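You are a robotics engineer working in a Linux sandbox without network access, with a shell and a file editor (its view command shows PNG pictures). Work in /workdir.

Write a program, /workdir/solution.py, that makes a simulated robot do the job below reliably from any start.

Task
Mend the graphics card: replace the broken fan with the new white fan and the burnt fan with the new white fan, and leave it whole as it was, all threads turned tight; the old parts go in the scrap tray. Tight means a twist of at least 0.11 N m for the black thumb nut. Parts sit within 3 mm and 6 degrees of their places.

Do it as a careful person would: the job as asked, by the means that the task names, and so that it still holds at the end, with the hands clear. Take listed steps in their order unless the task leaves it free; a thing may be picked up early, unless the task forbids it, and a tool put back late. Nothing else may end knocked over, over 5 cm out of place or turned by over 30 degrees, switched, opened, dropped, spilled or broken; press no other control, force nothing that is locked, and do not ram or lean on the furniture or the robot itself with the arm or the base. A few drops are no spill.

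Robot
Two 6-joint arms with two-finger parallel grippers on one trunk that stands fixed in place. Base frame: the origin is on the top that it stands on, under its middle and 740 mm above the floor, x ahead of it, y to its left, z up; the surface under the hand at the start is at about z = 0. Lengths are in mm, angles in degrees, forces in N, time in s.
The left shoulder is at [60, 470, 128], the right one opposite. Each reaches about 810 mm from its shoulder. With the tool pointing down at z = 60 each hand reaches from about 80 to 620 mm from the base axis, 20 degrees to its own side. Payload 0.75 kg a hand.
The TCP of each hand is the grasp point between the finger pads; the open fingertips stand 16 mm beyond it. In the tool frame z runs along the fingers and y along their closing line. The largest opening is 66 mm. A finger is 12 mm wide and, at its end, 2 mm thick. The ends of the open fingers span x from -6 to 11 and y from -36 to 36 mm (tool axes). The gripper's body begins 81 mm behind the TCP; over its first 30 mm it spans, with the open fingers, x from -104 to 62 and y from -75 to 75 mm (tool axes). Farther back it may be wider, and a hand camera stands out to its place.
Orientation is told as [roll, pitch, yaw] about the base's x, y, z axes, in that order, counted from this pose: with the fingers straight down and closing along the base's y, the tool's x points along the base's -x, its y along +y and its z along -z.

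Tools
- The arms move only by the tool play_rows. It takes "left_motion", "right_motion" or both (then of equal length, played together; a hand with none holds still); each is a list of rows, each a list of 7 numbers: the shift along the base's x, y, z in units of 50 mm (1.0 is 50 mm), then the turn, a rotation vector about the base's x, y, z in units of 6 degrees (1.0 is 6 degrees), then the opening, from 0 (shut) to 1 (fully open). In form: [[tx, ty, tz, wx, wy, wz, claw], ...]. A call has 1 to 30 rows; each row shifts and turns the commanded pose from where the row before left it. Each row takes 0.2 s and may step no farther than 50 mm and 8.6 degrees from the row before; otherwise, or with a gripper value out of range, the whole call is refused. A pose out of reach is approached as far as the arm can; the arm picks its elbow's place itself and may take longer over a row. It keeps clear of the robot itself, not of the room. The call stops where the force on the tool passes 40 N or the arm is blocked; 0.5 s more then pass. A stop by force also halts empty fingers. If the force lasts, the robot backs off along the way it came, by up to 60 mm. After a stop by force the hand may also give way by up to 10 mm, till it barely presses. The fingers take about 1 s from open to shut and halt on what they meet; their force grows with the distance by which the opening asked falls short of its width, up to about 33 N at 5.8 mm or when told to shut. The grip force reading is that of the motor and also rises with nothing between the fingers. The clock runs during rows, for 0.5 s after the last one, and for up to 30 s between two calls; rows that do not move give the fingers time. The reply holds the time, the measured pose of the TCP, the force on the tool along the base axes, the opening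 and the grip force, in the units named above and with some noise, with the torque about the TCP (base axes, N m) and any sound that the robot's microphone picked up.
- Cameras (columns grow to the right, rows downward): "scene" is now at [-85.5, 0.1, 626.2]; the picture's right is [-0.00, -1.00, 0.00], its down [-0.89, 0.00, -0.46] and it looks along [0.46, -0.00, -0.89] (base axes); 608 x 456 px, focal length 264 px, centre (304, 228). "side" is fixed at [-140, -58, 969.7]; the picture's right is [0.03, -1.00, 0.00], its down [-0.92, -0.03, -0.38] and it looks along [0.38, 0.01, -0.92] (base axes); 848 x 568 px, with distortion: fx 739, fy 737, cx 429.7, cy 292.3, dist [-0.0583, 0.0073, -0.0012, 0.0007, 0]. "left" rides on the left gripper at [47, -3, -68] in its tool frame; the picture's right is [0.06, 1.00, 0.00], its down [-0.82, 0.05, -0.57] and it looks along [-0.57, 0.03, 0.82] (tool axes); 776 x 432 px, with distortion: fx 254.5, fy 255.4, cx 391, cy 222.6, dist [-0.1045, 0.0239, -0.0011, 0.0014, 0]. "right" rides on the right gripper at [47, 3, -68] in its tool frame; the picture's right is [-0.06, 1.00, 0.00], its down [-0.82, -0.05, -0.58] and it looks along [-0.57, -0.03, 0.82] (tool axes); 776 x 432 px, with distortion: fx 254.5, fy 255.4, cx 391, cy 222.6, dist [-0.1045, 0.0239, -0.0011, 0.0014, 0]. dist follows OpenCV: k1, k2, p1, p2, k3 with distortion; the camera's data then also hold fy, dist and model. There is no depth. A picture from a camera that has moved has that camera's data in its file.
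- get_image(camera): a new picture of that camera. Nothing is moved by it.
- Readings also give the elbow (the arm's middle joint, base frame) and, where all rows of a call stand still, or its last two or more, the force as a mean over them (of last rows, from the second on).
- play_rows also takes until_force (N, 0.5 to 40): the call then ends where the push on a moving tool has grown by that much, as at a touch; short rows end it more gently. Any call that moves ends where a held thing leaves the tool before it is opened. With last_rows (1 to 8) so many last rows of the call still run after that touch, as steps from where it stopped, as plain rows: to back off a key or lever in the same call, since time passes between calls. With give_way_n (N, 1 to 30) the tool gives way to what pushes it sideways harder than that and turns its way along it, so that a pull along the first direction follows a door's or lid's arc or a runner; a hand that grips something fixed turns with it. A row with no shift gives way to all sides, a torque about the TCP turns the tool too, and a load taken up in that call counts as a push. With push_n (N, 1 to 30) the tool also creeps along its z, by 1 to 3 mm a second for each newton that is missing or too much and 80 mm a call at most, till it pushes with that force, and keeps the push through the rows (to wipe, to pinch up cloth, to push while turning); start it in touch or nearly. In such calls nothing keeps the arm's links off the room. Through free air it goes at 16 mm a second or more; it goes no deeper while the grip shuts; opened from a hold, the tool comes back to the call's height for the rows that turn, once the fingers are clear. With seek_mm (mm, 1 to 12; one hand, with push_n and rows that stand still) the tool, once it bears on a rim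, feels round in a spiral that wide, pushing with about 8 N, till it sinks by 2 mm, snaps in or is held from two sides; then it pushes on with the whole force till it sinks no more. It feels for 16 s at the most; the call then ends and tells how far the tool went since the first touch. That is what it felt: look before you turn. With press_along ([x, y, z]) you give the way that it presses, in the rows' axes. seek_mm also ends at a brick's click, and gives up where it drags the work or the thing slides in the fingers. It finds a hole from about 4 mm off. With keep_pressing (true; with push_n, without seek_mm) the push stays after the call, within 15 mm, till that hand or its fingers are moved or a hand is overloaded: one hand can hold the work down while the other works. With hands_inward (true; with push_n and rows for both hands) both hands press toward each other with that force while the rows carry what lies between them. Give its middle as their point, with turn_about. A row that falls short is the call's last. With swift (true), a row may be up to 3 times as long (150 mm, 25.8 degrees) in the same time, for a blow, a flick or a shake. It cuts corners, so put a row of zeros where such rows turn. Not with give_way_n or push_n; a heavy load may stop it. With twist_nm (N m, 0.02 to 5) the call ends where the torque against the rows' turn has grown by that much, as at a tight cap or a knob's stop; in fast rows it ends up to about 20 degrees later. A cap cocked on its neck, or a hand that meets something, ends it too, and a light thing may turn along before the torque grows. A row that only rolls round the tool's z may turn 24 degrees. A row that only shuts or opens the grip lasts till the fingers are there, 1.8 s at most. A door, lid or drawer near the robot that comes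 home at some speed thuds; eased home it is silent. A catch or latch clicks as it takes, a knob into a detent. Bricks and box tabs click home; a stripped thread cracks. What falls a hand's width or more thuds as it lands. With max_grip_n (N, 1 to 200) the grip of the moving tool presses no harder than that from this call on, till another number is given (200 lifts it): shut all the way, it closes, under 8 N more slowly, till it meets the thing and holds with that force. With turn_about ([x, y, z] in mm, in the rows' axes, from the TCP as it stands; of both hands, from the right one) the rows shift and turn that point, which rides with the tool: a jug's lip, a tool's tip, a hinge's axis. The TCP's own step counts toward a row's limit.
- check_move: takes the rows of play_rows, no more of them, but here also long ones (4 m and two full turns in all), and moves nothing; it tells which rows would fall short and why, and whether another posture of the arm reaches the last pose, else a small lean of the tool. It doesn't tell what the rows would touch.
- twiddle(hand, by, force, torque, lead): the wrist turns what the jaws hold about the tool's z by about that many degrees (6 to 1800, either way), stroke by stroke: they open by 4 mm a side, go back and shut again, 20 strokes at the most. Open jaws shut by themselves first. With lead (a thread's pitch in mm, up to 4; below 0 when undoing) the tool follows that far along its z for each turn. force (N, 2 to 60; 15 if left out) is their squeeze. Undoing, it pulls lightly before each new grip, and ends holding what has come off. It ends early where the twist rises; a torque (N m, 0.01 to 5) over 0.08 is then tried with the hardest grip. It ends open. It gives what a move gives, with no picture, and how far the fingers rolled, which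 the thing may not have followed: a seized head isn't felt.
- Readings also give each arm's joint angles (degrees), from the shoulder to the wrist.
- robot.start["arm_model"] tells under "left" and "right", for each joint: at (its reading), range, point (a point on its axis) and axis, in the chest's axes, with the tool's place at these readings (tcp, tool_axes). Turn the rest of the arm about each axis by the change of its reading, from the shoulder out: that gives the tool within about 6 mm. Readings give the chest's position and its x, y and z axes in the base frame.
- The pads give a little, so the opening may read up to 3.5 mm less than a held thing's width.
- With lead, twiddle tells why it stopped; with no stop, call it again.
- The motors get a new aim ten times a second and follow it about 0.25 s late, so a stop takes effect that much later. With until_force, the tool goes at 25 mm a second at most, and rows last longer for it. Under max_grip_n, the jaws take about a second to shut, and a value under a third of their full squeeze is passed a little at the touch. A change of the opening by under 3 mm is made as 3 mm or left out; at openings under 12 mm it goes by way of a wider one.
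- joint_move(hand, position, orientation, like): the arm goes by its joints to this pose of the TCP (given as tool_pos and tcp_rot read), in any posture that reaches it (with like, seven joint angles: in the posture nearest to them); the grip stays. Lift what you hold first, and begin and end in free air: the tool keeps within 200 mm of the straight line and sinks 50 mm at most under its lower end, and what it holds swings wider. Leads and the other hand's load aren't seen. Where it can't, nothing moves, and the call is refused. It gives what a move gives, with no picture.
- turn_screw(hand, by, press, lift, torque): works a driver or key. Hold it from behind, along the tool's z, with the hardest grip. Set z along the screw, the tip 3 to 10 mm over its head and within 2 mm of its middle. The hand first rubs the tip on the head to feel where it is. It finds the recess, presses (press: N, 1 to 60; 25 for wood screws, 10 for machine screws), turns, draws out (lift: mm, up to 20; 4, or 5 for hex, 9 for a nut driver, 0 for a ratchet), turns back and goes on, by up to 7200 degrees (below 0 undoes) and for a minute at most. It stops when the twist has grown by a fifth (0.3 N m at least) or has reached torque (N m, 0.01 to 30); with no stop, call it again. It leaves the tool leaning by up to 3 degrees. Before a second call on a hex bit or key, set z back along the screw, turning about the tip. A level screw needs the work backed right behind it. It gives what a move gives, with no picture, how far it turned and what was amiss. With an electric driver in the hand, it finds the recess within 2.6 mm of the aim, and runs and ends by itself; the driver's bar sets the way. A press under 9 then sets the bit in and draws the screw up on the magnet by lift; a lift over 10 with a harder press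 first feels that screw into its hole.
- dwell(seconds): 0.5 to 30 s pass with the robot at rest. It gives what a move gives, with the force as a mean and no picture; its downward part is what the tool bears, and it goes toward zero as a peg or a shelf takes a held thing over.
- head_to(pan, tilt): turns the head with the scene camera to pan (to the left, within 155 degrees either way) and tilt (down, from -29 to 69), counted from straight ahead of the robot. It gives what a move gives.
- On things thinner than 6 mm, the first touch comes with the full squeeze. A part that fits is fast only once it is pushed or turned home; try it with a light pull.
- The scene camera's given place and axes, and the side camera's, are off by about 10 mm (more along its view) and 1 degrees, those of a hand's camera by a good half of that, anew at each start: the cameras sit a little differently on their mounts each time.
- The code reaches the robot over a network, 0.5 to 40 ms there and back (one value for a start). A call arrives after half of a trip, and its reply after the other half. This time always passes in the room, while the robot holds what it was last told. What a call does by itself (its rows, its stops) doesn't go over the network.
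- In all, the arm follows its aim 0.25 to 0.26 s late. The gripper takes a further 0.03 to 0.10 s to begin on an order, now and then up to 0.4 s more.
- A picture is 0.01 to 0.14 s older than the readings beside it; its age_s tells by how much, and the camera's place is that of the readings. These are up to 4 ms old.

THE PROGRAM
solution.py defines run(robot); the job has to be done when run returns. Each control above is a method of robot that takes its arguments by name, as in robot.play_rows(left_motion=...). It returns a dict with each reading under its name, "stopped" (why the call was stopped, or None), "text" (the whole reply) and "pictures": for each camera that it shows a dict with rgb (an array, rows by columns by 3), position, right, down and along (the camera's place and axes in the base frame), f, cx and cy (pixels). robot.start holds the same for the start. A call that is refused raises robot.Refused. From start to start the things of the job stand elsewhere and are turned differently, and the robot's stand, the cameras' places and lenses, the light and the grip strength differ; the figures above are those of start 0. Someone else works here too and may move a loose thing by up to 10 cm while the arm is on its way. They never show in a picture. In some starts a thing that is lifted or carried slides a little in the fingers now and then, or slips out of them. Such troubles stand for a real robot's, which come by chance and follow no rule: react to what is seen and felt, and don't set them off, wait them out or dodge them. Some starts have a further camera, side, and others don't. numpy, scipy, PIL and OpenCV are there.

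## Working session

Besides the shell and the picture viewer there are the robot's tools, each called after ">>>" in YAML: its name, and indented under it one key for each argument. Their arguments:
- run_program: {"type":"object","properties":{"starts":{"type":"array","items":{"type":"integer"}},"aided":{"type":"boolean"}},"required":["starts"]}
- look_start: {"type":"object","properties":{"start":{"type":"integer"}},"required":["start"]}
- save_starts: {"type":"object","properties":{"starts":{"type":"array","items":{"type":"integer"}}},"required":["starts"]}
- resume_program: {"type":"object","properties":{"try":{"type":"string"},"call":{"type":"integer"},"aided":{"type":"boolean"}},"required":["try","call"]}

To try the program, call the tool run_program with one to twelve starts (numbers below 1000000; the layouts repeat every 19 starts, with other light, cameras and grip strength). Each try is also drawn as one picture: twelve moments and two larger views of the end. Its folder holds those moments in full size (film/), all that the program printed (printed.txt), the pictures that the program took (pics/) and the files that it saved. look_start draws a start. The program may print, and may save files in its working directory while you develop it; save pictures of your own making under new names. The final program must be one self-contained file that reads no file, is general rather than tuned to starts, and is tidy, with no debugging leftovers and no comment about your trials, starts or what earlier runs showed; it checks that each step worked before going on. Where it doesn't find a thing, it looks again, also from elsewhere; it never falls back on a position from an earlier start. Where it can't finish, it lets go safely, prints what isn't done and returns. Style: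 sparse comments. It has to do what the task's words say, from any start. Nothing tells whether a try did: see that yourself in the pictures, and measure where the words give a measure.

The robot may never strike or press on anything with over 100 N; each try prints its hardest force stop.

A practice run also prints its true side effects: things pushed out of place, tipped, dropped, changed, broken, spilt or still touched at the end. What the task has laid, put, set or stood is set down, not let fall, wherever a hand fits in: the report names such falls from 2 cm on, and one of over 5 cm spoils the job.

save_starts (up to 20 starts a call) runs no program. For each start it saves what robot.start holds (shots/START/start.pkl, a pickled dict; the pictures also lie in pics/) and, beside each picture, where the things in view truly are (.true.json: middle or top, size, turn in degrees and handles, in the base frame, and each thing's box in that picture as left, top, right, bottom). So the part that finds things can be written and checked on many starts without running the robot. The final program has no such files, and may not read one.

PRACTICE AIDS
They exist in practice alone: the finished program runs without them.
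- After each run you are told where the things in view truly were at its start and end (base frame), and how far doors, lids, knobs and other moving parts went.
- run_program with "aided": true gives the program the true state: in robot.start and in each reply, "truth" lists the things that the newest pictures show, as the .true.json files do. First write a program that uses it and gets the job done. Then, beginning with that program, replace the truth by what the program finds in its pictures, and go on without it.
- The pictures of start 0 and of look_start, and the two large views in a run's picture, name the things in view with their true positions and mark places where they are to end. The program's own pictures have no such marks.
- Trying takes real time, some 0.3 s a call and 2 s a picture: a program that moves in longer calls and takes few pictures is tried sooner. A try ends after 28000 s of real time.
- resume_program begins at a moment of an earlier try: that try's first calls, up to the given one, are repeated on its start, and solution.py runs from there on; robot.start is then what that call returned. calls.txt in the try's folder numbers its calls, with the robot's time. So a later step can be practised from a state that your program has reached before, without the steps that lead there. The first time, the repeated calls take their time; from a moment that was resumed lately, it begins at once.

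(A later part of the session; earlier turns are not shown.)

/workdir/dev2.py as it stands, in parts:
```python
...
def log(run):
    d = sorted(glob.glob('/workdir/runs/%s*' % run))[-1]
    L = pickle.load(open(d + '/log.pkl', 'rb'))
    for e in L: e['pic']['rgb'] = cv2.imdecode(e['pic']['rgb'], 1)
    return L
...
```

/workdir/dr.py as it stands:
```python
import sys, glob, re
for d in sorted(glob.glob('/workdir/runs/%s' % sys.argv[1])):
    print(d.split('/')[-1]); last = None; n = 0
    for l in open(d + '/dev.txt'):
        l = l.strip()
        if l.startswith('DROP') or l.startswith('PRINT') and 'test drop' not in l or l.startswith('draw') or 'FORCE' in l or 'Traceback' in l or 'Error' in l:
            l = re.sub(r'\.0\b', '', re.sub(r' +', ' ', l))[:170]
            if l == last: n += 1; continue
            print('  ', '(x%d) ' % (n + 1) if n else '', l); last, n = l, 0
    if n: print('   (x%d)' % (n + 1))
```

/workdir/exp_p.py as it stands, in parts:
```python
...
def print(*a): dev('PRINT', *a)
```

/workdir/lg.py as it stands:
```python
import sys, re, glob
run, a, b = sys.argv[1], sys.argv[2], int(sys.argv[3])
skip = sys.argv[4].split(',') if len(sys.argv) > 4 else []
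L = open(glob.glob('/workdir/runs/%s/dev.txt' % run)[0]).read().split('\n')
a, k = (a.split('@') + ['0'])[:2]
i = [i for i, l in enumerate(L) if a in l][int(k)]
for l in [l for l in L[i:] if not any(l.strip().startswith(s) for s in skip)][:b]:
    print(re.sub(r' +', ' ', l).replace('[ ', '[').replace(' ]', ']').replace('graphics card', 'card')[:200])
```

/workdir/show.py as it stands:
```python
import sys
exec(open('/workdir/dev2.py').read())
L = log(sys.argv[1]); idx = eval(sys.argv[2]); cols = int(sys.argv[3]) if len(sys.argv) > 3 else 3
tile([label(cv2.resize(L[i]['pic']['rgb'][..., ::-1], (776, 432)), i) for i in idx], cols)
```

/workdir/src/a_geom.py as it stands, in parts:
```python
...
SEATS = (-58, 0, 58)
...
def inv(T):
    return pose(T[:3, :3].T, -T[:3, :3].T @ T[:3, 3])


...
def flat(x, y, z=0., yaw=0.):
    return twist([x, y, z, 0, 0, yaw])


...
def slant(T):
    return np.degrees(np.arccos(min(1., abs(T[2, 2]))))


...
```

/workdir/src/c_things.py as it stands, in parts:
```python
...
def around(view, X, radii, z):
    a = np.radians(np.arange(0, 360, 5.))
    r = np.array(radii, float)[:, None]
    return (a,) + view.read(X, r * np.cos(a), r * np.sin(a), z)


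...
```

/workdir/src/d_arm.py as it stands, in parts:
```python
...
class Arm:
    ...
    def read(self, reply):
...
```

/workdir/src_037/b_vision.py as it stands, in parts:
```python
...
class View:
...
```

>>> resume_program:
  try: "048_start5"
  call: 188
  aided: true

```text
start 5: the program ran to its end; ended at 692 s after 380 calls; force stops 0; side effects: none; picture: runs/051_start5/film.png
truly, at the start (base frame, mm): clamped graphics card middle [158.0, -24.0, 36.0], turned -96.0 degrees; white fan middle [194.0, 311.0, 10.0], turned -96.0 degrees; white fan middle [158.0, -24.0, 54.0], turned -96.0 degrees; white fan middle [203.0, 227.0, 10.0], turned 165.0 degrees; red shroud middle [158.0, -24.0, 59.0], turned -96.0 degrees; black thumb nut middle [168.0, 75.0, 72.0], turned -96.0 degrees; black thumb nut middle [148.0, -122.0, 72.0], turned -96.0 degrees; broken fan middle [164.0, 34.0, 54.0], turned -96.0 degrees; burnt fan middle [152.0, -82.0, 54.0], turned -96.0 degrees; vga scrap top [192.0, -297.0, 4.0], turned -113.0 degrees; scrap tray middle [192.0, -297.0, 14.0], turned -113.0 degrees; orange staff t-shirt middle [327.0, 647.0, 48.0], its own corners (two of the hem, then the upper outer ends) [[336.0, 553.0, 8.0], [308.0, 657.0, 6.0], [457.0, 567.0, 16.0], [268.0, 578.0, 5.0]], the middle of its top edge [360.0, 758.0, 8.0], 12% lying open; wash basket middle [350.0, 655.0, 35.0], turned -90.0 degrees; yellow cloth middle [293.0, -637.0, 18.0], its own corners [[178.0, -652.0, 2.0], [280.0, -632.0, 1.0], [345.0, -559.0, 6.0], [255.0, -689.0, 2.0]], 22% lying open; graphics card leaflet middle [427.0, 120.0, 133.0], turned -108.0 degrees; spares tray middle [190.0, 269.0, 6.0], turned -96.0 degrees
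truly, at the end (base frame, mm): clamped graphics card middle [158.0, -24.0, 36.0], turned -96.0 degrees; white fan middle [164.0, 34.0, 54.0], turned -96.0 degrees; white fan middle [158.0, -24.0, 54.0], turned -96.0 degrees; white fan middle [152.0, -81.0, 54.0], turned -96.0 degrees; red shroud middle [82.0, -33.0, 13.0], turned -89.0 degrees; black thumb nut middle [71.0, 151.0, 9.0], turned -45.0 degrees; black thumb nut middle [89.0, -225.0, 9.0], turned -1.0 degrees; broken fan middle [208.0, -258.0, 10.0], turned -113.0 degrees; burnt fan middle [178.0, -330.0, 10.0], turned -113.0 degrees; vga scrap top [192.0, -297.0, 4.0], turned -113.0 degrees; scrap tray middle [192.0, -297.0, 14.0], turned -113.0 degrees; yellow cloth middle [293.0, -637.0, 18.0], its own corners [[178.0, -652.0, 2.0], [280.0, -632.0, 1.0], [345.0, -559.0, 6.0], [255.0, -689.0, 2.0]], 22% lying open; spares tray middle [190.0, 269.0, 6.0], turned -96.0 degrees; graphics card leaflet middle [427.0, 120.0, 133.0], turned -108.0 degrees
GAVE UP take_off_shroud
```

```bash
cd /workdir && python3 dr.py '049*' && python3 dr.py '05[01]*'
```

```text
049_start3
    DROP #2 shroud 0.1 [180. 71.] [('red shroud', [202, 31, 60], 28)]
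    DROP #10 broken fan 0.99 [ 245. -247.] []
    DROP #22 new fan 0.01 [230. 262.] []
    PRINT fit_fan: the new fan is not to be seen
    DROP #44 burnt fan 0.73 [ 251. -292.] [('broken fan', [249, -246, 10], 180), ('burnt fan', [232, -259, 22], 0)]
    PRINT scrap_fan: the burnt fan is not to be seen
   (x7)
050_start4
    DROP #2 shroud 0.68 [ 30. -203.] [('red shroud', [84, -146, 20], 33)]
    draw [-29.86 -2.88 -0. ] [ -3.07 8.99 16.18 147.64 -0.11 0.38]
    FORCE 320.5 [0.7, -17.2, 18.1]
    FORCE 322.6 [2.4, -21, 22.9]
    FORCE 323.6 [1.2, -15.5, 17.6]
    FORCE 324.5 [2.4, -17.3, 15.9]
    DROP #13 broken fan 0.27 [ 174. -103.] [('broken fan', [151, -25, 66], 0)]
    PRINT scrap_fan: the broken fan is not to be seen
    DROP #40 new fan 0.95 [130. 27.] [('white fan', [233, 50, 6], 0)]
    DROP #58 burnt fan 0.89 [ 197. -333.] [('broken fan', [222, -262, 10], 0), ('burnt fan', [190, -316, 10], 0)]
    DROP #70 new fan 0.05 [183. 209.] [('white fan', [207, 277, 10], 0)]
    PRINT fit_fan: the new fan does not go into its place
    DROP #99 shroud 0.32 [ 64. -144.] [('red shroud', [73, -91, 31], 172)]
    DROP #114 new fan 0.37 [87. 82.] [('white fan', [61, 190, 6], 180)]
    PRINT fit_fan: the new fan is not to be seen
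   (x7)
051_start5
    DROP #2 shroud 0.65 [ 21. -189.] [('red shroud', [61, -162, 14], 19)]
    DROP #25 burnt fan 0.01 [ 156. -142.] [('broken fan', [208, -258, 10], 0), ('burnt fan', [150, -90, 57], 6)]
    FORCE 475.3 [-6.4, -8.9, 28.8]
    DROP #46 shroud 0.36 [ 92. -109.] [('red shroud', [50, -161, 5], 0)]
    DROP #59 shroud 0.26 [ 86. -108.] [('red shroud', [82, -33, 13], 17)]
    PRINT take_off_shroud: it found no way there; nothing moved
   (x7)  PRINT leave: it found no way there; nothing moved
   (x8)
```

```bash
cd /workdir && python3 lg.py 049_start3 'DROP #22' 22 follow,held,FORCE,TEXT,call,over,settle,plan | cut -c1-200; echo; python3 lg.py 049_start3 'DROP #44' 14 follow,held,FORCE,TEXT,call,over,settle,plan | cut -c1-200; python3 show.py 049_start3 '[23,25,46,48,47,22]' 3
```

```text
DROP #22 new fan 0.01 [230. 262.] []
PRINT fit_fan: test drop
STEP fit_fan broken t 440.5
 NOT SEEN look #23 left new fan OVER [(1.08, [-66.0, -24.0, 12.0, 6.0]), (1.03, [-69.0, -22.0, 0.0, 6.0])] [(57, 0.53, 0.4), (55, 0.51, 0.3)]
 look #23 left new fan [(0.89, [-37.0, -69.0, 24.0, -36.0]), (0.89, [6.0, -62.0, 36.0, -42.0])] [(40, 1.0, 0.5), (20, 1.0, 0.6)] off [0.2 0.2 0. 0.6 -1.4 1.4] T [214.1 240.8 2.2 -98.2 0.1]
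 look #24 left new fan [(1.0, [-1.0, 0.0, 0.0, 0.0])] [(40, 1.0, 0.4)] off [0.2 0.2 -0. 0.6 -1.5 1.3] T [214.7 240.4 2.3 -98.3 0.1]
 spot new fan left 35 [-8. 220.] 70
 look #25 left new fan [(0.93, [0.0, 0.0, 0.0, 0.0])] [(34, 0.85, 0.3)] off [0.2 0.4 -0.2 0.6 -1.4 1.3] T [214.7 240.4 2.6 -98.3 0.3]
 inspect new fan [0] 33 0.82 [0.11 0.04 -0.15 0.12 -0.06 0.12]
 put new fan [0.82 0.49 -2.1 0.17 -0.34 -0.28]
 look #27 left card [(0.75, [-2.0, 0.0, 0.0, 0.0])] [(104, 1.0, 0.2)] off [0.2 0.1 -0.2 0.7 -1.4 1.3] T [223.3 18.2 0. -109.6 0.]
 look #28 left card [(0.9, [-1.0, 0.0, 0.0, 0.0])] [(93, 0.97, 0.2)] off [0.2 0.1 -0.3 0.7 -1.3 1.4] T [223.6 18.6 0. -109.6 0.]
 look #29 left new fan [(0.99, [1.0, 0.0, 0.0, 0.0]), (0.47, [-40.0, 0.0, 0.0, 0.0])] [(40, 1.0, 0.4), (20, 0.57, 0.5)] off [0.2 0.1 -0.2 0.7 -1.3 1.4] T [-7.7 220. 0.1 -110.3 0.1]
 NOT SEEN look #30 left new fan [] []
PRINT fit_fan: the new fan is not to be seen
STEP fit_fan broken t 483.9
 look #31 left card [(0.9, [0.0, 0.0, 0.0, 0.0])] [(104, 1.0, 0.2)] off [0.2 0. -0.2 0.6 -1.1 1.4] T [223.1 19.2 -0. -109.6 0.]
 look #32 left card [(0.94, [0.0, 1.0, 0.0, 0.0])] [(93, 0.97, 0.2)] off [0.2 0.1 -0.2 0.7 -1.2 1.4] T [223.4 18.9 -0. -109.7 0.]
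 NOT SEEN look #33 left new fan [(0.5, [-20.0, -31.0, 0.0, 0.0])] [(20, 0.5, 0.6)]
 candidates new fan [(0.78, [-14.0, 289.0]), (0.34, [80.0, 225.0]), (0.32, [88.0, 169.0]), (0.23, [93.0, 119.0]), (0.15, [62.0, 56.0])]
 look #35 left new fan [(0.98, [1.0, 0.0, 0.0, -45.0]), (0.5, [-28.0, 29.0, 0.0, -45.0])] [(40, 1.0, 0.4), (22, 0.55, 0.6)] off [0.2 0.1 -0.1 0.6 -1.2 1.4] T [-15.1 289.1 0.5 160.3 0.2]
 look #36 left new fan [(0.98, [0.0, 1.0, 0.0, 0.0])] [(38, 0.95, 0.3)] off [0.2 0. -0.2 0.6 -1.2 1.4] T [-14.9 288.4 0. -109.6 0.]

DROP #44 burnt fan 0.73 [251. -292.] [('broken fan', [249.0, -246.0, 10.0], 180), ('burnt fan', [232.0, -259.0, 22.0], 0)]
PRINT scrap_fan: test drop
STEP scrap_fan burnt t 556.1
 look #45 right scrap tray [(0.8, [-8.0, 2.0, 0.0, 0.0])] [(132, 1.0, 0.3)] off [0.9 0.8 -0.6 -2. 1.2 4.3] T [250. -287.5 0. -80.6 0.]
 NOT SEEN look #46 right burnt fan OVER [(0.94, [-36.0, -10.0, 36.0, 0.0]), (0.92, [-38.0, -8.0, 24.0, 12.0])] [(43, 0.72, 0.2), (33, 0.55, 0.5)]
 NOT SEEN look #46 right burnt fan [(0.89, [-51.0, -69.0, 12.0, -39.0]), (0.89, [-55.0, -70.0, 0.0, -42.0])] [(10, 1.0, 6.5), (10, 1.0, 5.0)]
 NOT SEEN look #46 right burnt fan OVER [(1.03, [-33.0, -9.0, 37.0, 6.0]), (1.01, [-30.0, -11.0, 50.0, 0.0])] [(42, 0.7, 0.7), (42, 0.7, 0.9)]
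 NOT SEEN look #46 right burnt fan [(0.93, [-30.0, -58.0, 19.0, 12.0]), (0.92, [-28.0, -59.0, 19.0, 12.0])] [(20, 1.0, 2.0), (20, 1.0, 1.9)]
 candidates burnt fan [(0.72, [242.0, -250.0]), (0.22, [140.0, -173.0]), (0.14, [199.0, -358.0]), (0.12, [340.0, -319.0]), (0.09, [286.0, -376.0])]
 NOT SEEN look #48 right burnt fan OVER [(0.94, [-36.0, -10.0, 36.0, 0.0]), (0.92, [-39.0, -6.0, 24.0, 6.0])] [(37, 0.62, 0.2), (35, 0.58, 0.4)]
 NOT SEEN look #48 right burnt fan [(0.89, [-52.0, -69.0, 36.0, 36.0]), (0.89, [-49.0, -69.0, 36.0, 42.0])] [(10, 1.0, 6.6), (10, 1.0, 6.6)]
 NOT SEEN look #48 right burnt fan OVER [(1.03, [-30.0, -11.0, 50.0, 0.0]), (1.02, [-33.0, -8.0, 38.0, 6.0])] [(45, 0.75, 0.7), (44, 0.73, 0.5)]
 NOT SEEN look #48 right burnt fan [(0.93, [-28.0, -59.0, 19.0, 12.0]), (0.92, [-30.0, -58.0, 19.0, 12.0])] [(20, 1.0, 2.0), (20, 1.0, 2.1)]
 candidates burnt fan [(0.71, [240.0, -255.0]), (0.4, [75.0, -513.0]), (0.3, [85.0, -396.0]), (0.27, [83.0, -444.0]), (0.22, [130.0, -464.0])]
```

View /workdir/v/a.png

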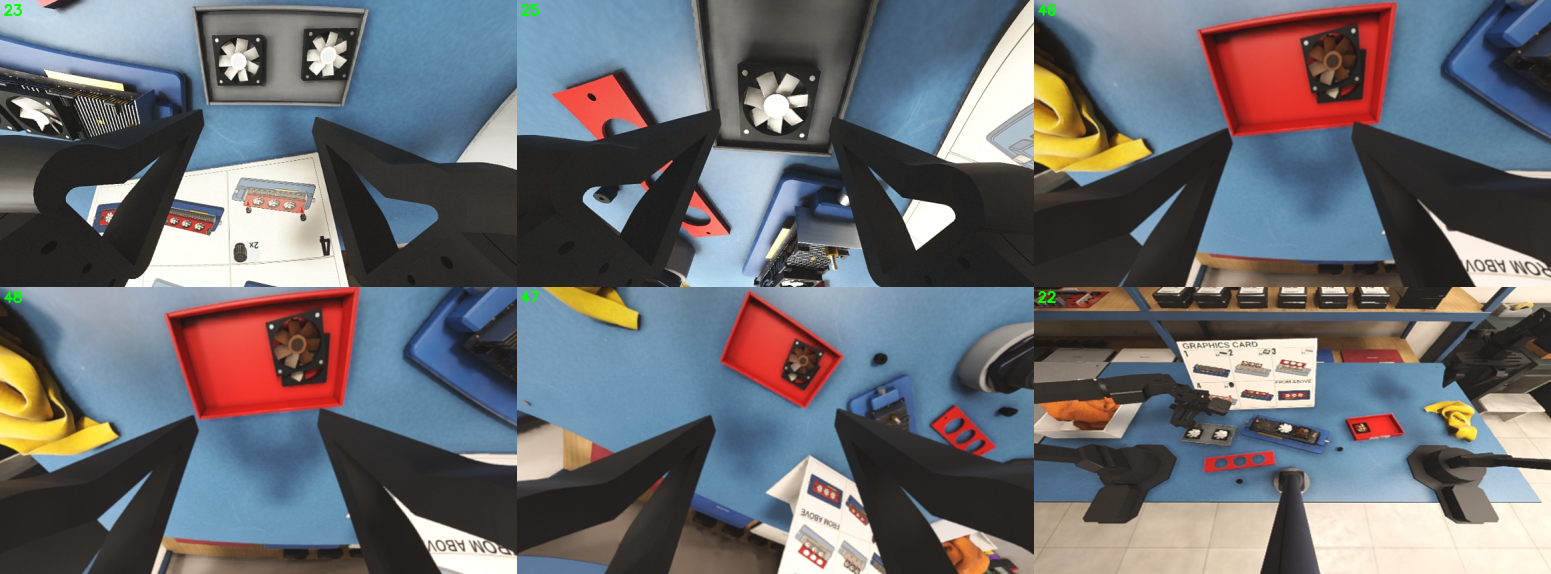

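```bash
cd /workdir && python3 lg.py 050_start4 'DROP #13' 24 follow,held,FORCE,TEXT,call,over,settle,plan | cut -c1-180; echo; python3 lg.py 050_start4 'DROP #114' 22 follow,held,FORCE,TEXT,call,over,settle,plan | cut -c1-180; python3 show.py 050_start4 '[15,17,3,115,116,117]' 3
```

```text
DROP #13 broken fan 0.27 [174. -103.] [('broken fan', [151.0, -25.0, 66.0], 0)]
PRINT scrap_fan: test drop
STEP scrap_fan broken t 378.9
 look #14 right scrap tray [(0.97, [-12.0, -2.0, 0.0, 0.0]), (0.97, [-12.0, 0.0, 0.0, 0.0])] [(131, 1.0, 0.3), (131, 1.0, 0.3)] off [0.3 0.9 -0.4 -1.3 0.4 1.3] T [206.5 -299.1 -0.2
 NOT SEEN look #15 right broken fan OVER [(0.7, [-5.0, -26.0, 72.0, 6.0]), (0.62, [-8.0, -28.0, 60.0, 6.0])] [(42, 0.75, 0.3), (41, 0.73, 0.8)]
 NOT SEEN look #15 right broken fan [(0.65, [-51.0, -69.0, 72.0, 9.0]), (0.57, [-8.0, -32.0, 72.0, 18.0])] [(20, 0.67, 2.2), (20, 0.67, 2.3)]
 NOT SEEN look #15 right broken fan OVER [(0.73, [-8.0, -27.0, 80.0, 12.0]), (0.72, [1.0, -29.0, 64.0, 12.0])] [(41, 0.71, 0.4), (41, 0.71, 0.4)]
 NOT SEEN look #15 right broken fan [(0.87, [33.0, -28.0, 58.0, 6.0]), (0.76, [-64.0, -70.0, 70.0, -24.0])] [(25, 0.62, 0.9), (20, 0.67, 3.9)]
 candidates broken fan [(0.58, [206.0, -221.0]), (0.53, [251.0, -237.0]), (0.46, [152.0, -47.0]), (0.39, [177.0, 28.0]), (0.34, [119.0, -85.0])]
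 NOT SEEN look #17 right broken fan OVER [(0.67, [-39.0, -69.0, 72.0, 24.0])] [(18, 0.45, 19.9)]
 NOT SEEN look #17 right broken fan [] []
 NOT SEEN look #17 right broken fan OVER [(0.65, [-47.0, -68.0, 78.0, 18.0]), (0.64, [-40.0, -68.0, 82.0, 24.0])] [(24, 0.75, 0.6), (21, 0.66, 1.6)]
 NOT SEEN look #17 right broken fan [] []
 candidates broken fan [(0.6, [390.0, 14.0]), (0.46, [20.0, 25.0]), (0.43, [161.0, -71.0]), (0.33, [147.0, 7.0]), (0.32, [190.0, 11.0])]
 NOT SEEN look #19 right broken fan OVER [(0.83, [69.0, -57.0, 48.0, 24.0]), (0.83, [69.0, -60.0, 36.0, 24.0])] [(15, 0.65, 20.2), (15, 0.62, 20.0)]
 NOT SEEN look #19 right broken fan [] []
 NOT SEEN look #19 right broken fan OVER [(0.91, [68.0, -56.0, 32.0, 18.0]), (0.89, [69.0, -58.0, 37.0, 24.0])] [(15, 0.75, 22.7), (15, 0.71, 20.7)]
 NOT SEEN look #19 right broken fan [] []
 candidates broken fan [(0.45, [155.0, -42.0]), (0.41, [122.0, -42.0]), (0.36, [152.0, -82.0]), (0.35, [175.0, 28.0]), (0.33, [117.0, -82.0])]
 NOT SEEN look #21 right broken fan OVER [(0.7, [-6.0, -26.0, 72.0, 6.0]), (0.56, [-8.0, -28.0, 60.0, 6.0])] [(43, 0.72, 0.3), (41, 0.71, 0.4)]
 NOT SEEN look #21 right broken fan [(0.61, [-52.0, -69.0, 72.0, 9.0]), (0.59, [-9.0, -32.0, 72.0, 18.0])] [(24, 0.8, 1.1), (18, 0.9, 8.8)]
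 NOT SEEN look #21 right broken fan OVER [(0.74, [-10.0, -27.0, 81.0, 12.0]), (0.71, [-10.0, -27.0, 73.0, 6.0])] [(48, 0.8, 0.3), (43, 0.74, 0.6)]
 NOT SEEN look #21 right broken fan [(0.89, [-66.0, -71.0, 71.0, -26.0]), (0.73, [68.0, -26.0, -7.0, -44.0])] [(24, 0.8, 2.2), (20, 0.67, 4.5)]
 candidates broken fan [(0.61, [394.0, -63.0]), (0.58, [-62.0, -22.0]), (0.58, [378.0, 89.0]), (0.57, [387.0, 12.0]), (0.55, [389.0, 155.0])]

DROP #114 new fan 0.37 [87. 82.] [('white fan', [61.0, 190.0, 6.0], 180)]
PRINT fit_fan: test drop
STEP fit_fan broken t 1055.8
 NOT SEEN look #115 left new fan OVER [(0.45, [51.0, 69.0, 72.0, -24.0])] [(8, 0.22, 13.3)]
 look #115 left new fan [(0.6, [69.0, 43.0, 48.0, 3.0])] [(28, 0.93, 1.9)] off [0.7 -0.1 0.1 0.3 2. 2.] T [124.3 10.2 48.5 -91.4 1.3]
 NOT SEEN look #116 left new fan [(0.47, [1.0, -1.0, 0.0, 0.0])] [(22, 0.55, 0.6)]
 candidates new fan [(0.75, [124.0, -87.0]), (0.74, [123.0, -30.0]), (0.26, [117.0, 15.0]), (0.26, [226.0, 60.0]), (0.25, [13.0, -35.0])]
 NOT SEEN look #118 left new fan OVER [(0.65, [28.0, 3.0, 24.0, 0.0]), (0.65, [33.0, 0.0, 12.0, 0.0])] [(55, 0.51, 0.5), (40, 0.37, 0.8)]
 NOT SEEN look #118 left new fan [(0.48, [46.0, -8.0, 12.0, 24.0]), (0.47, [42.0, 41.0, -0.0, 0.0])] [(27, 0.68, 2.3), (27, 0.68, 0.8)]
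 NOT SEEN look #118 left new fan OVER [(0.74, [34.0, 3.0, 36.0, -0.0]), (0.74, [34.0, 5.0, 32.0, 6.0])] [(67, 0.62, 0.4), (66, 0.61, 0.4)]
 look #118 left new fan [(0.5, [-0.0, -2.0, 6.0, -3.0]), (0.5, [39.0, 3.0, 33.0, -0.0])] [(30, 0.75, 0.9), (30, 0.75, 0.9)] off [0.7 -0.1 0.1 0.3 2. 2.] T [123.4 11.1 54.8 -92.6 15
 NOT SEEN look #119 left new fan [(0.48, [-0.0, 1.0, 0.0, 0.0])] [(25, 0.62, 0.4)]
PRINT fit_fan: the new fan is not to be seen
STEP fit_fan broken t 1070.5
 NOT SEEN look #120 left new fan OVER [(0.65, [33.0, 2.0, 5.0, 0.0]), (0.64, [33.0, 5.0, 17.0, 6.0])] [(68, 0.63, 0.5), (41, 0.38, 1.1)]
 NOT SEEN look #120 left new fan [(0.49, [41.0, 43.0, -7.0, 3.0]), (0.47, [2.0, -0.0, -7.0, 3.0])] [(26, 0.65, 1.2), (25, 0.62, 2.5)]
 NOT SEEN look #120 left new fan OVER [(0.75, [34.0, 6.0, 26.0, 6.0]), (0.75, [35.0, 1.0, 25.0, 0.0])] [(68, 0.63, 0.4), (67, 0.62, 0.4)]
 look #120 left new fan [(0.5, [1.0, -1.0, -1.0, -3.0]), (0.5, [47.0, -4.0, 6.0, 27.0])] [(40, 1.0, 1.1), (31, 0.78, 0.9)] off [0.7 -0.1 0.1 0.3 2. 2.] T [121.8 -30.1 73.8 -85.1 14
 NOT SEEN look #121 left new fan [(0.48, [40.0, -6.0, 0.0, 0.0]), (0.46, [6.0, 6.0, 0.0, -30.0])] [(28, 0.7, 0.9), (26, 0.65, 0.9)]
 candidates new fan [(0.72, [124.0, -27.0]), (0.7, [123.0, -75.0]), (0.24, [125.0, -155.0]), (0.22, [22.0, -34.0]), (0.21, [80.0, -9.0])]
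 NOT SEEN look #123 left new fan OVER [(0.73, [46.0, -2.0, -2.0, 0.0]), (0.7, [52.0, -2.0, -14.0, -12.0])] [(50, 0.46, 1.0), (50, 0.46, 0.6)]
 look #123 left new fan [(0.5, [-38.0, 5.0, -26.0, -6.0]), (0.49, [65.0, 36.0, -26.0, -6.0])] [(33, 0.82, 1.0), (29, 0.72, 1.2)] off [0.7 -0.1 0.1 0.2 2. 2.] T [114.9 -38.4 62. -69
```

View /workdir/v/a.png

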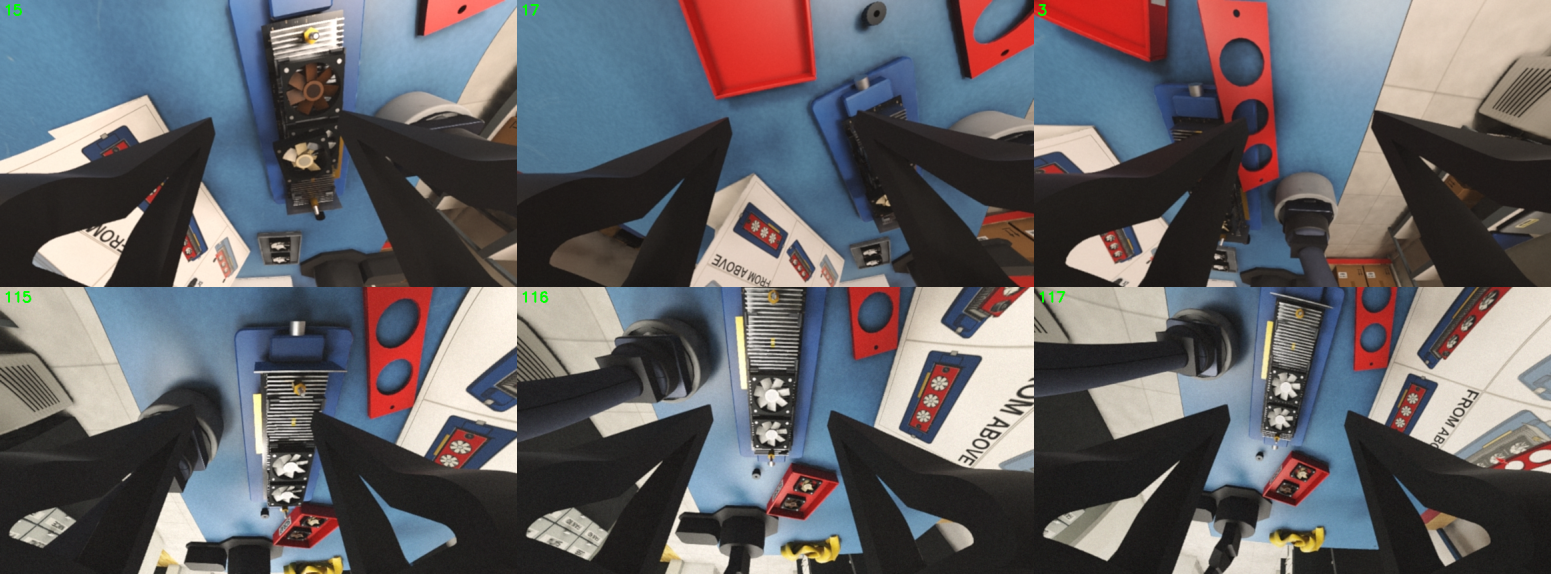

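```bash
cd /workdir && python3 lg.py 051_start5 'DROP #59' 26 follow,held,call,over | cut -c1-260; python3 lg.py 050_start4 'DROP #2 ' 34 follow,held,call,over,plan | cut -c1-180;  python3 show.py 051_start5 '[60,61,62]' 3
```

```text
DROP #59 shroud 0.26 [86. -108.] [('red shroud', [82.0, -33.0, 13.0], 17)]
PRINT take_off_shroud: test drop
STEP take_off_shroud t 640.5
 look #60 right shroud OVER [(0.83, [-70.0, -16.0, 12.0, 6.0]), (0.69, [-70.0, -16.0, 0.0, 4.0])] [(189, 0.93, 0.3), (189, 0.93, 0.3)] off [1.6 0.1 -0. -0.4 -0.8 2.3] T [73.3 -34.2 14.6 -87.3 26.5]
 look #60 right shroud [(0.83, [-70.0, -16.0, 12.0, 6.0]), (0.69, [-70.0, -16.0, 0.0, 4.0])] [(200, 0.99, 0.3), (200, 0.99, 0.3)] off [1.6 0.1 -0. -0.4 -0.8 2.3] T [73.4 -33.6 7.7 -87.5 16.8]
 look #61 right shroud [(0.83, [0.0, 0.0, 0.0, 0.0])] [(160, 0.99, 0.2)] off [1.5 0. 0. -0.4 -0.7 2.4] T [73.8 -33.9 7.4 -87.6 16.6]
 plan 111 right yaw 180 pitch 12 [-96. 0.]
 plan 33 left yaw 0 pitch 0 [63. 0.]
 look #62 left shroud OVER [(0.85, [8.0, -8.0, -5.0, -2.0]), (0.85, [4.0, -4.0, 6.0, -0.0])] [(166, 0.97, 0.4), (166, 0.97, 0.4)] off [-1.1 -0.6 0.4 8.3 -1.3 1.6] T [69.4 -39.5 12.1 -89.4 25.3]
 look #62 left shroud [(0.85, [8.0, -8.0, -5.0, -2.0]), (0.85, [4.0, -4.0, 6.0, -0.0])] [(161, 0.95, 0.3), (160, 0.94, 0.3)] off [-1.1 -0.7 0.4 8.2 -1.3 1.6] T [69.4 -40.1 3.6 -89.3 12.9]
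 plan 31 left yaw 0 pitch 0 [63. 0.]
 spot shroud left 39 [-12. 212.] -90
 plan 31 left yaw 0 pitch 0 [63. 0.]
 look #63 left shroud [(0.85, [0.0, 0.0, 0.0, 0.0])] [(91, 1.0, 0.1)] off [-0.9 -0.4 -0.1 8.8 -1.6 2.2] T [64.5 -40.8 5.4 -89. 14.1]
 FELL SHORT [2.38 1.5 -2.3 -4.96 -0.3 6.12]
PRINT take_off_shroud: it found no way there; nothing moved
 FELL SHORT [1.42 -7.24 -3.13 -2.97 2.79 1.32]
STEP take_off_shroud t 670.2
 FELL SHORT [-86.35 -72.86 64.36 9.85 7.66 5.5]
PRINT take_off_shroud: it found no way there; nothing moved
 FELL SHORT [1.46 -7.1 -3.3 -3.49 2.61 1.31]
STEP take_off_shroud t 671.8
 FELL SHORT [-86.36 -72.78 64.22 9.85 7.81 5.42]
PRINT take_off_shroud: it found no way there; nothing moved
 FELL SHORT [1.46 -7.1 -3.31 -3.48 2.62 1.3]
STEP take_off_shroud t 673.3
DROP #2 shroud 0.68 [30. -203.] [('red shroud', [84.0, -146.0, 20.0], 33)]
PRINT take_off_shroud: test drop
STEP take_off_shroud t 289.3
 look #3 right shroud OVER [(0.83, [-44.0, 64.0, 12.0, -4.0]), (0.75, [-40.0, 60.0, 24.0, -4.0])] [(146, 0.94, 0.2), (146, 0.94, 0.2)] off [0.2 0.1 0.4 -1.4 0.3 0.8] T [84.9 -149.6
 look #3 right shroud [(0.83, [-44.0, 64.0, 12.0, -4.0]), (0.75, [-40.0, 60.0, 24.0, -4.0])] [(154, 0.99, 0.2), (154, 0.99, 0.2)] off [0.2 0.1 0.4 -1.4 0.3 0.8] T [87.1 -149.4 14.6
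 look #4 right shroud [(0.86, [0.0, 0.0, 0.0, 0.0])] [(128, 0.8, 0.3)] off [0.3 0. 0.3 -1.4 0.4 0.8] T [85.5 -148.9 14.8 -84.5 32.4]
 draw [-29.86 -2.88 -0.] [-3.07 8.99 16.18 147.64 -0.11 0.38]
 settle 1 [-0.04 -0.44 -1.02 -0.25 0.07 0.18]
 look #5 right shroud OVER [(0.86, [-4.0, 2.0, 0.0, -2.0]), (0.85, [0.0, 2.0, 12.0, -2.0])] [(152, 0.97, 0.3), (152, 0.97, 0.3)] off [0.3 0.1 0.3 -1.3 0.4 0.8] T [58.2 -151. 12.9 -
 look #5 right shroud [(0.86, [-4.0, 2.0, 0.0, -2.0]), (0.85, [0.0, 2.0, 12.0, -2.0])] [(141, 0.89, 0.3), (140, 0.89, 0.3)] off [0.3 0.1 0.3 -1.4 0.4 0.8] T [58.1 -150.5 4.7 -86.6 
 look #6 right shroud [(0.8, [0.0, 0.0, 0.0, 0.0])] [(140, 1.0, 0.1)] off [0.1 0.8 -0.1 -1.4 0.2 1.3] T [58. -151.9 6. -86.9 16.5]
 settle 1 [-0.06 -0.96 0.77 -1.13 -0.15 -0.05]
 FELL SHORT [-0.15 0.5 0.09 -2.75 0.22 3.05]
 FORCE 320.5 [0.7, -17.2, 18.1]
 FORCE 322.6 [2.4, -21.0, 22.9]
 FORCE 323.6 [1.2, -15.5, 17.6]
 FORCE 324.5 [2.4, -17.3, 15.9]
 settle 11 [-0.87 1.47 3.08 -0.38 -1.87 0.16]
 FELL SHORT [-0.65 0.06 -0.41 1.05 0.02 -1.5]
 inspect shroud [0] 128 0.99 [-0.47 -0.1 -1.04 -0.01 -0.13 1.08]
 FELL SHORT [0.3 0.1 -0.04 -23.47 -0.35 23.98]
 put shroud [-3.11 0.79 -0.25 -0.41 0. 1.98]
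STEP scrap_fan broken t 350.2
 FELL SHORT [-53.92 3.74 -37.87 -30.74 71.04 6.29]
 NOT SEEN look #8 right scrap tray [] []
 candidates scrap tray [(0.96, [207.0, -299.0])]
 look #10 right scrap tray [(0.96, [-4.0, -4.0, 0.0, -2.0])] [(125, 1.0, 0.2)] off [0.2 0.7 -0.3 -1.5 0.2 1.3] T [207.7 -299.8 -0.1 -108.6 0.]
 look #11 right card [(0.83, [-4.0, 1.0, 0.0, -1.0])] [(112, 0.97, 0.1)] off [0.2 0.4 -0.2 -1.4 0.5 1.3] T [138.6 -32.3 -0. -90.3 0.]
 look #12 right card [(0.93, [0.0, -1.0, 0.0, 0.0])] [(67, 0.93, 0.1)] off [0.1 0.4 -0.1 -1.5 0.5 1.2] T [138.8 -32.5 -0. -90.3 0.]
 settle 2 [0.44 -0.67 1.09 -0.65 -0.06 -0.14]
 settle 6 [-0.43 -0.05 -0.72 -0.66 0.26 0.19]
 dropped: the broken fan slipped out of the fingers
DROP #13 broken fan 0.27 [174. -103.] [('broken fan', [151.0, -25.0, 66.0], 0)]
PRINT scrap_fan: test drop
```

View /workdir/runs/051_start5/film.png

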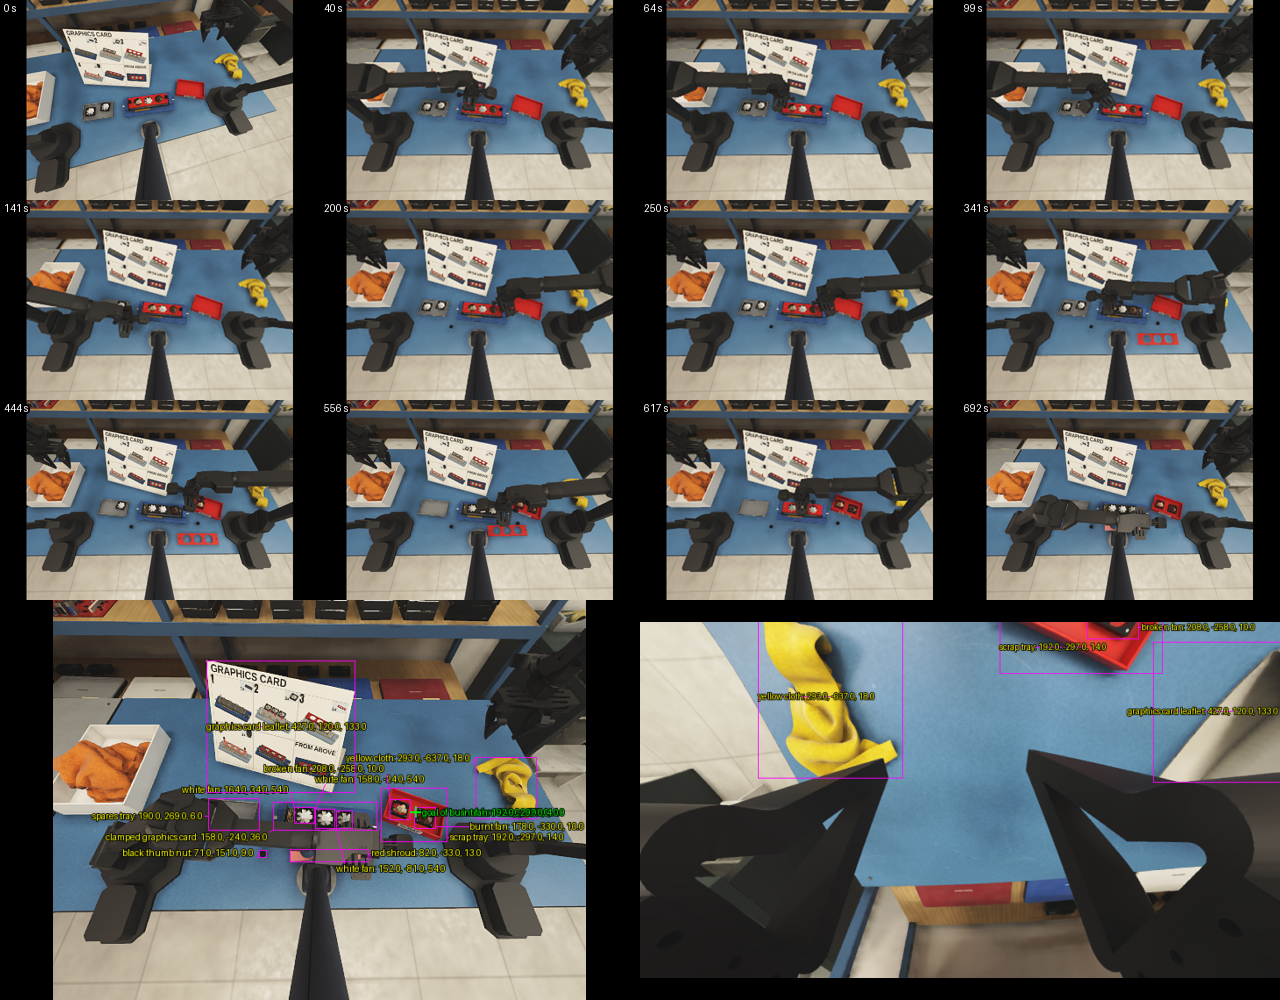

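```bash
cd /workdir && cat > t8.py <<'EOF'
exec(open('/workdir/dev2.py').read())
import os
for d in sorted(glob.glob('/workdir/runs/04[89]_*') + glob.glob('/workdir/runs/05*') + glob.glob('/workdir/runs/037*')):
    L = pickle.load(open(d + '/log.pkl', 'rb')); out = {}
    for i, e in enumerate(L):
        if 'fan' in e.get('thing', '') and 'T' in e or e.get('thing') == 'graphics card' and i in (len(L) // 4, len(L) // 4 + 1, len(L) // 4 + 2):
            e['pic']['rgb'] = cv2.imdecode(e['pic']['rgb'], 1); v = View(e['pic']); X0 = inv(e['at'] @ e['M']) @ e['T']
            for name, X in ([(e['thing'][:3], X0)] if 'fan' in e['thing'] else [('c%d' % x, X0 @ flat(x, 0, 48)) for x in SEATS]):
                hub = around(v, X, [3, 7], 11.5)[1].mean(-1); 
                fr = np.median(v.read(X, np.array([[-23, 23, -23, 23, -14.5, 14.5, -14.5, 14.5]]), np.array([[-14.5, -14.5, 14.5, 14.5, -23, -23, 23, 23]]), 12)[0].mean(-1))
                out.setdefault(name, []).append('%.1f' % ((np.percentile(hub, 20) + 15) / (fr + 15)) + ('*%d' % i if slant(e['T']) > 10 else ''))
    print(os.path.basename(d), '; '.join(k + ' ' + ' '.join(v[:22]) for k, v in out.items()))
EOF
python3 t8.py | cut -c1-330
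```

```text
037_start11 c-58 1.7 1.6; c0 2.0 1.8; c58 0.5 0.5; new 4.7 4.2 4.6 3.8 4.7 4.2 5.0 3.9
037_start13 new 4.4 3.8 4.7 3.6 4.7 4.4 3.6 4.3 4.6 4.1 3.6
037_start14 c-58 1.6 1.5; c0 2.0 1.8; c58 0.5 0.4; new 4.6 4.2 4.2 3.7 4.5 4.1 4.3 4.1
037_start15 new 4.4 4.3 4.0 4.0 4.3 4.2 4.0 4.2; bur 1.2 1.1
037_start17 c-58 1.4 1.5; c0 2.1 1.7; c58 0.5 0.5; new 4.6 5.0 3.7 3.7 4.4 4.8 3.9 3.9; bur 1.2 1.1
037_start9 c-58 1.6 1.5; c0 1.9 1.9; c58 0.5 0.4; new 4.3 3.8 4.1 4.1 4.0 3.9 4.3 4.4
048_start0 c-58 1.6 1.4 0.4; c0 1.9 1.8 1.9; c58 0.5 0.5 0.5
048_start1 c-58 1.0 1.3 1.3; c0 1.9 1.5 1.7; c58 0.5 0.5 0.5
048_start2 bro 1.0 0.9 1.0 1.0; new 4.4 4.6 3.6 4.1 4.2 4.7 3.0 3.5
048_start3 bro 2.5 2.8 3.4
048_start4 c-58 0.9 1.3 1.1; c0 1.8 1.4 1.6; c58 0.5 0.4 0.5; bro 3.6 3.4 3.3 3.3 3.4 3.4 3.3 3.4
048_start5 c-58 1.4 1.5; c0 1.8 2.0; c58 0.6 0.6; new 4.6 4.6 4.1 3.6 4.0 4.1 4.4 4.2 4.4 4.0 4.1 4.2; bur 1.9*63 1.0 1.2 1.2 1.2 1.2 1.3 1.2 1.2
049_start3 bro 1.1 1.4 1.0; new 4.6 4.3 4.4 4.7 4.2 3.1 2.9 3.6 3.1
050_start4 bro 1.0 3.4 3.3 2.9; c-58 1.5 0.7; c0 3.1 3.1; c58 1.1 1.1; new 4.3 3.1 1.2 3.8 4.2 3.8 4.3 3.6 4.4 4.1 4.0 4.2 4.0 4.0 4.1 4.0 3.5 3.9 4.0 0.8 1.0*118 3.5*120; bur 1.2 1.2 1.1
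051_start5 new 4.6 4.5 4.1 4.0 4.6 4.6 3.2 3.7; bur 1.2 1.2 1.1
```

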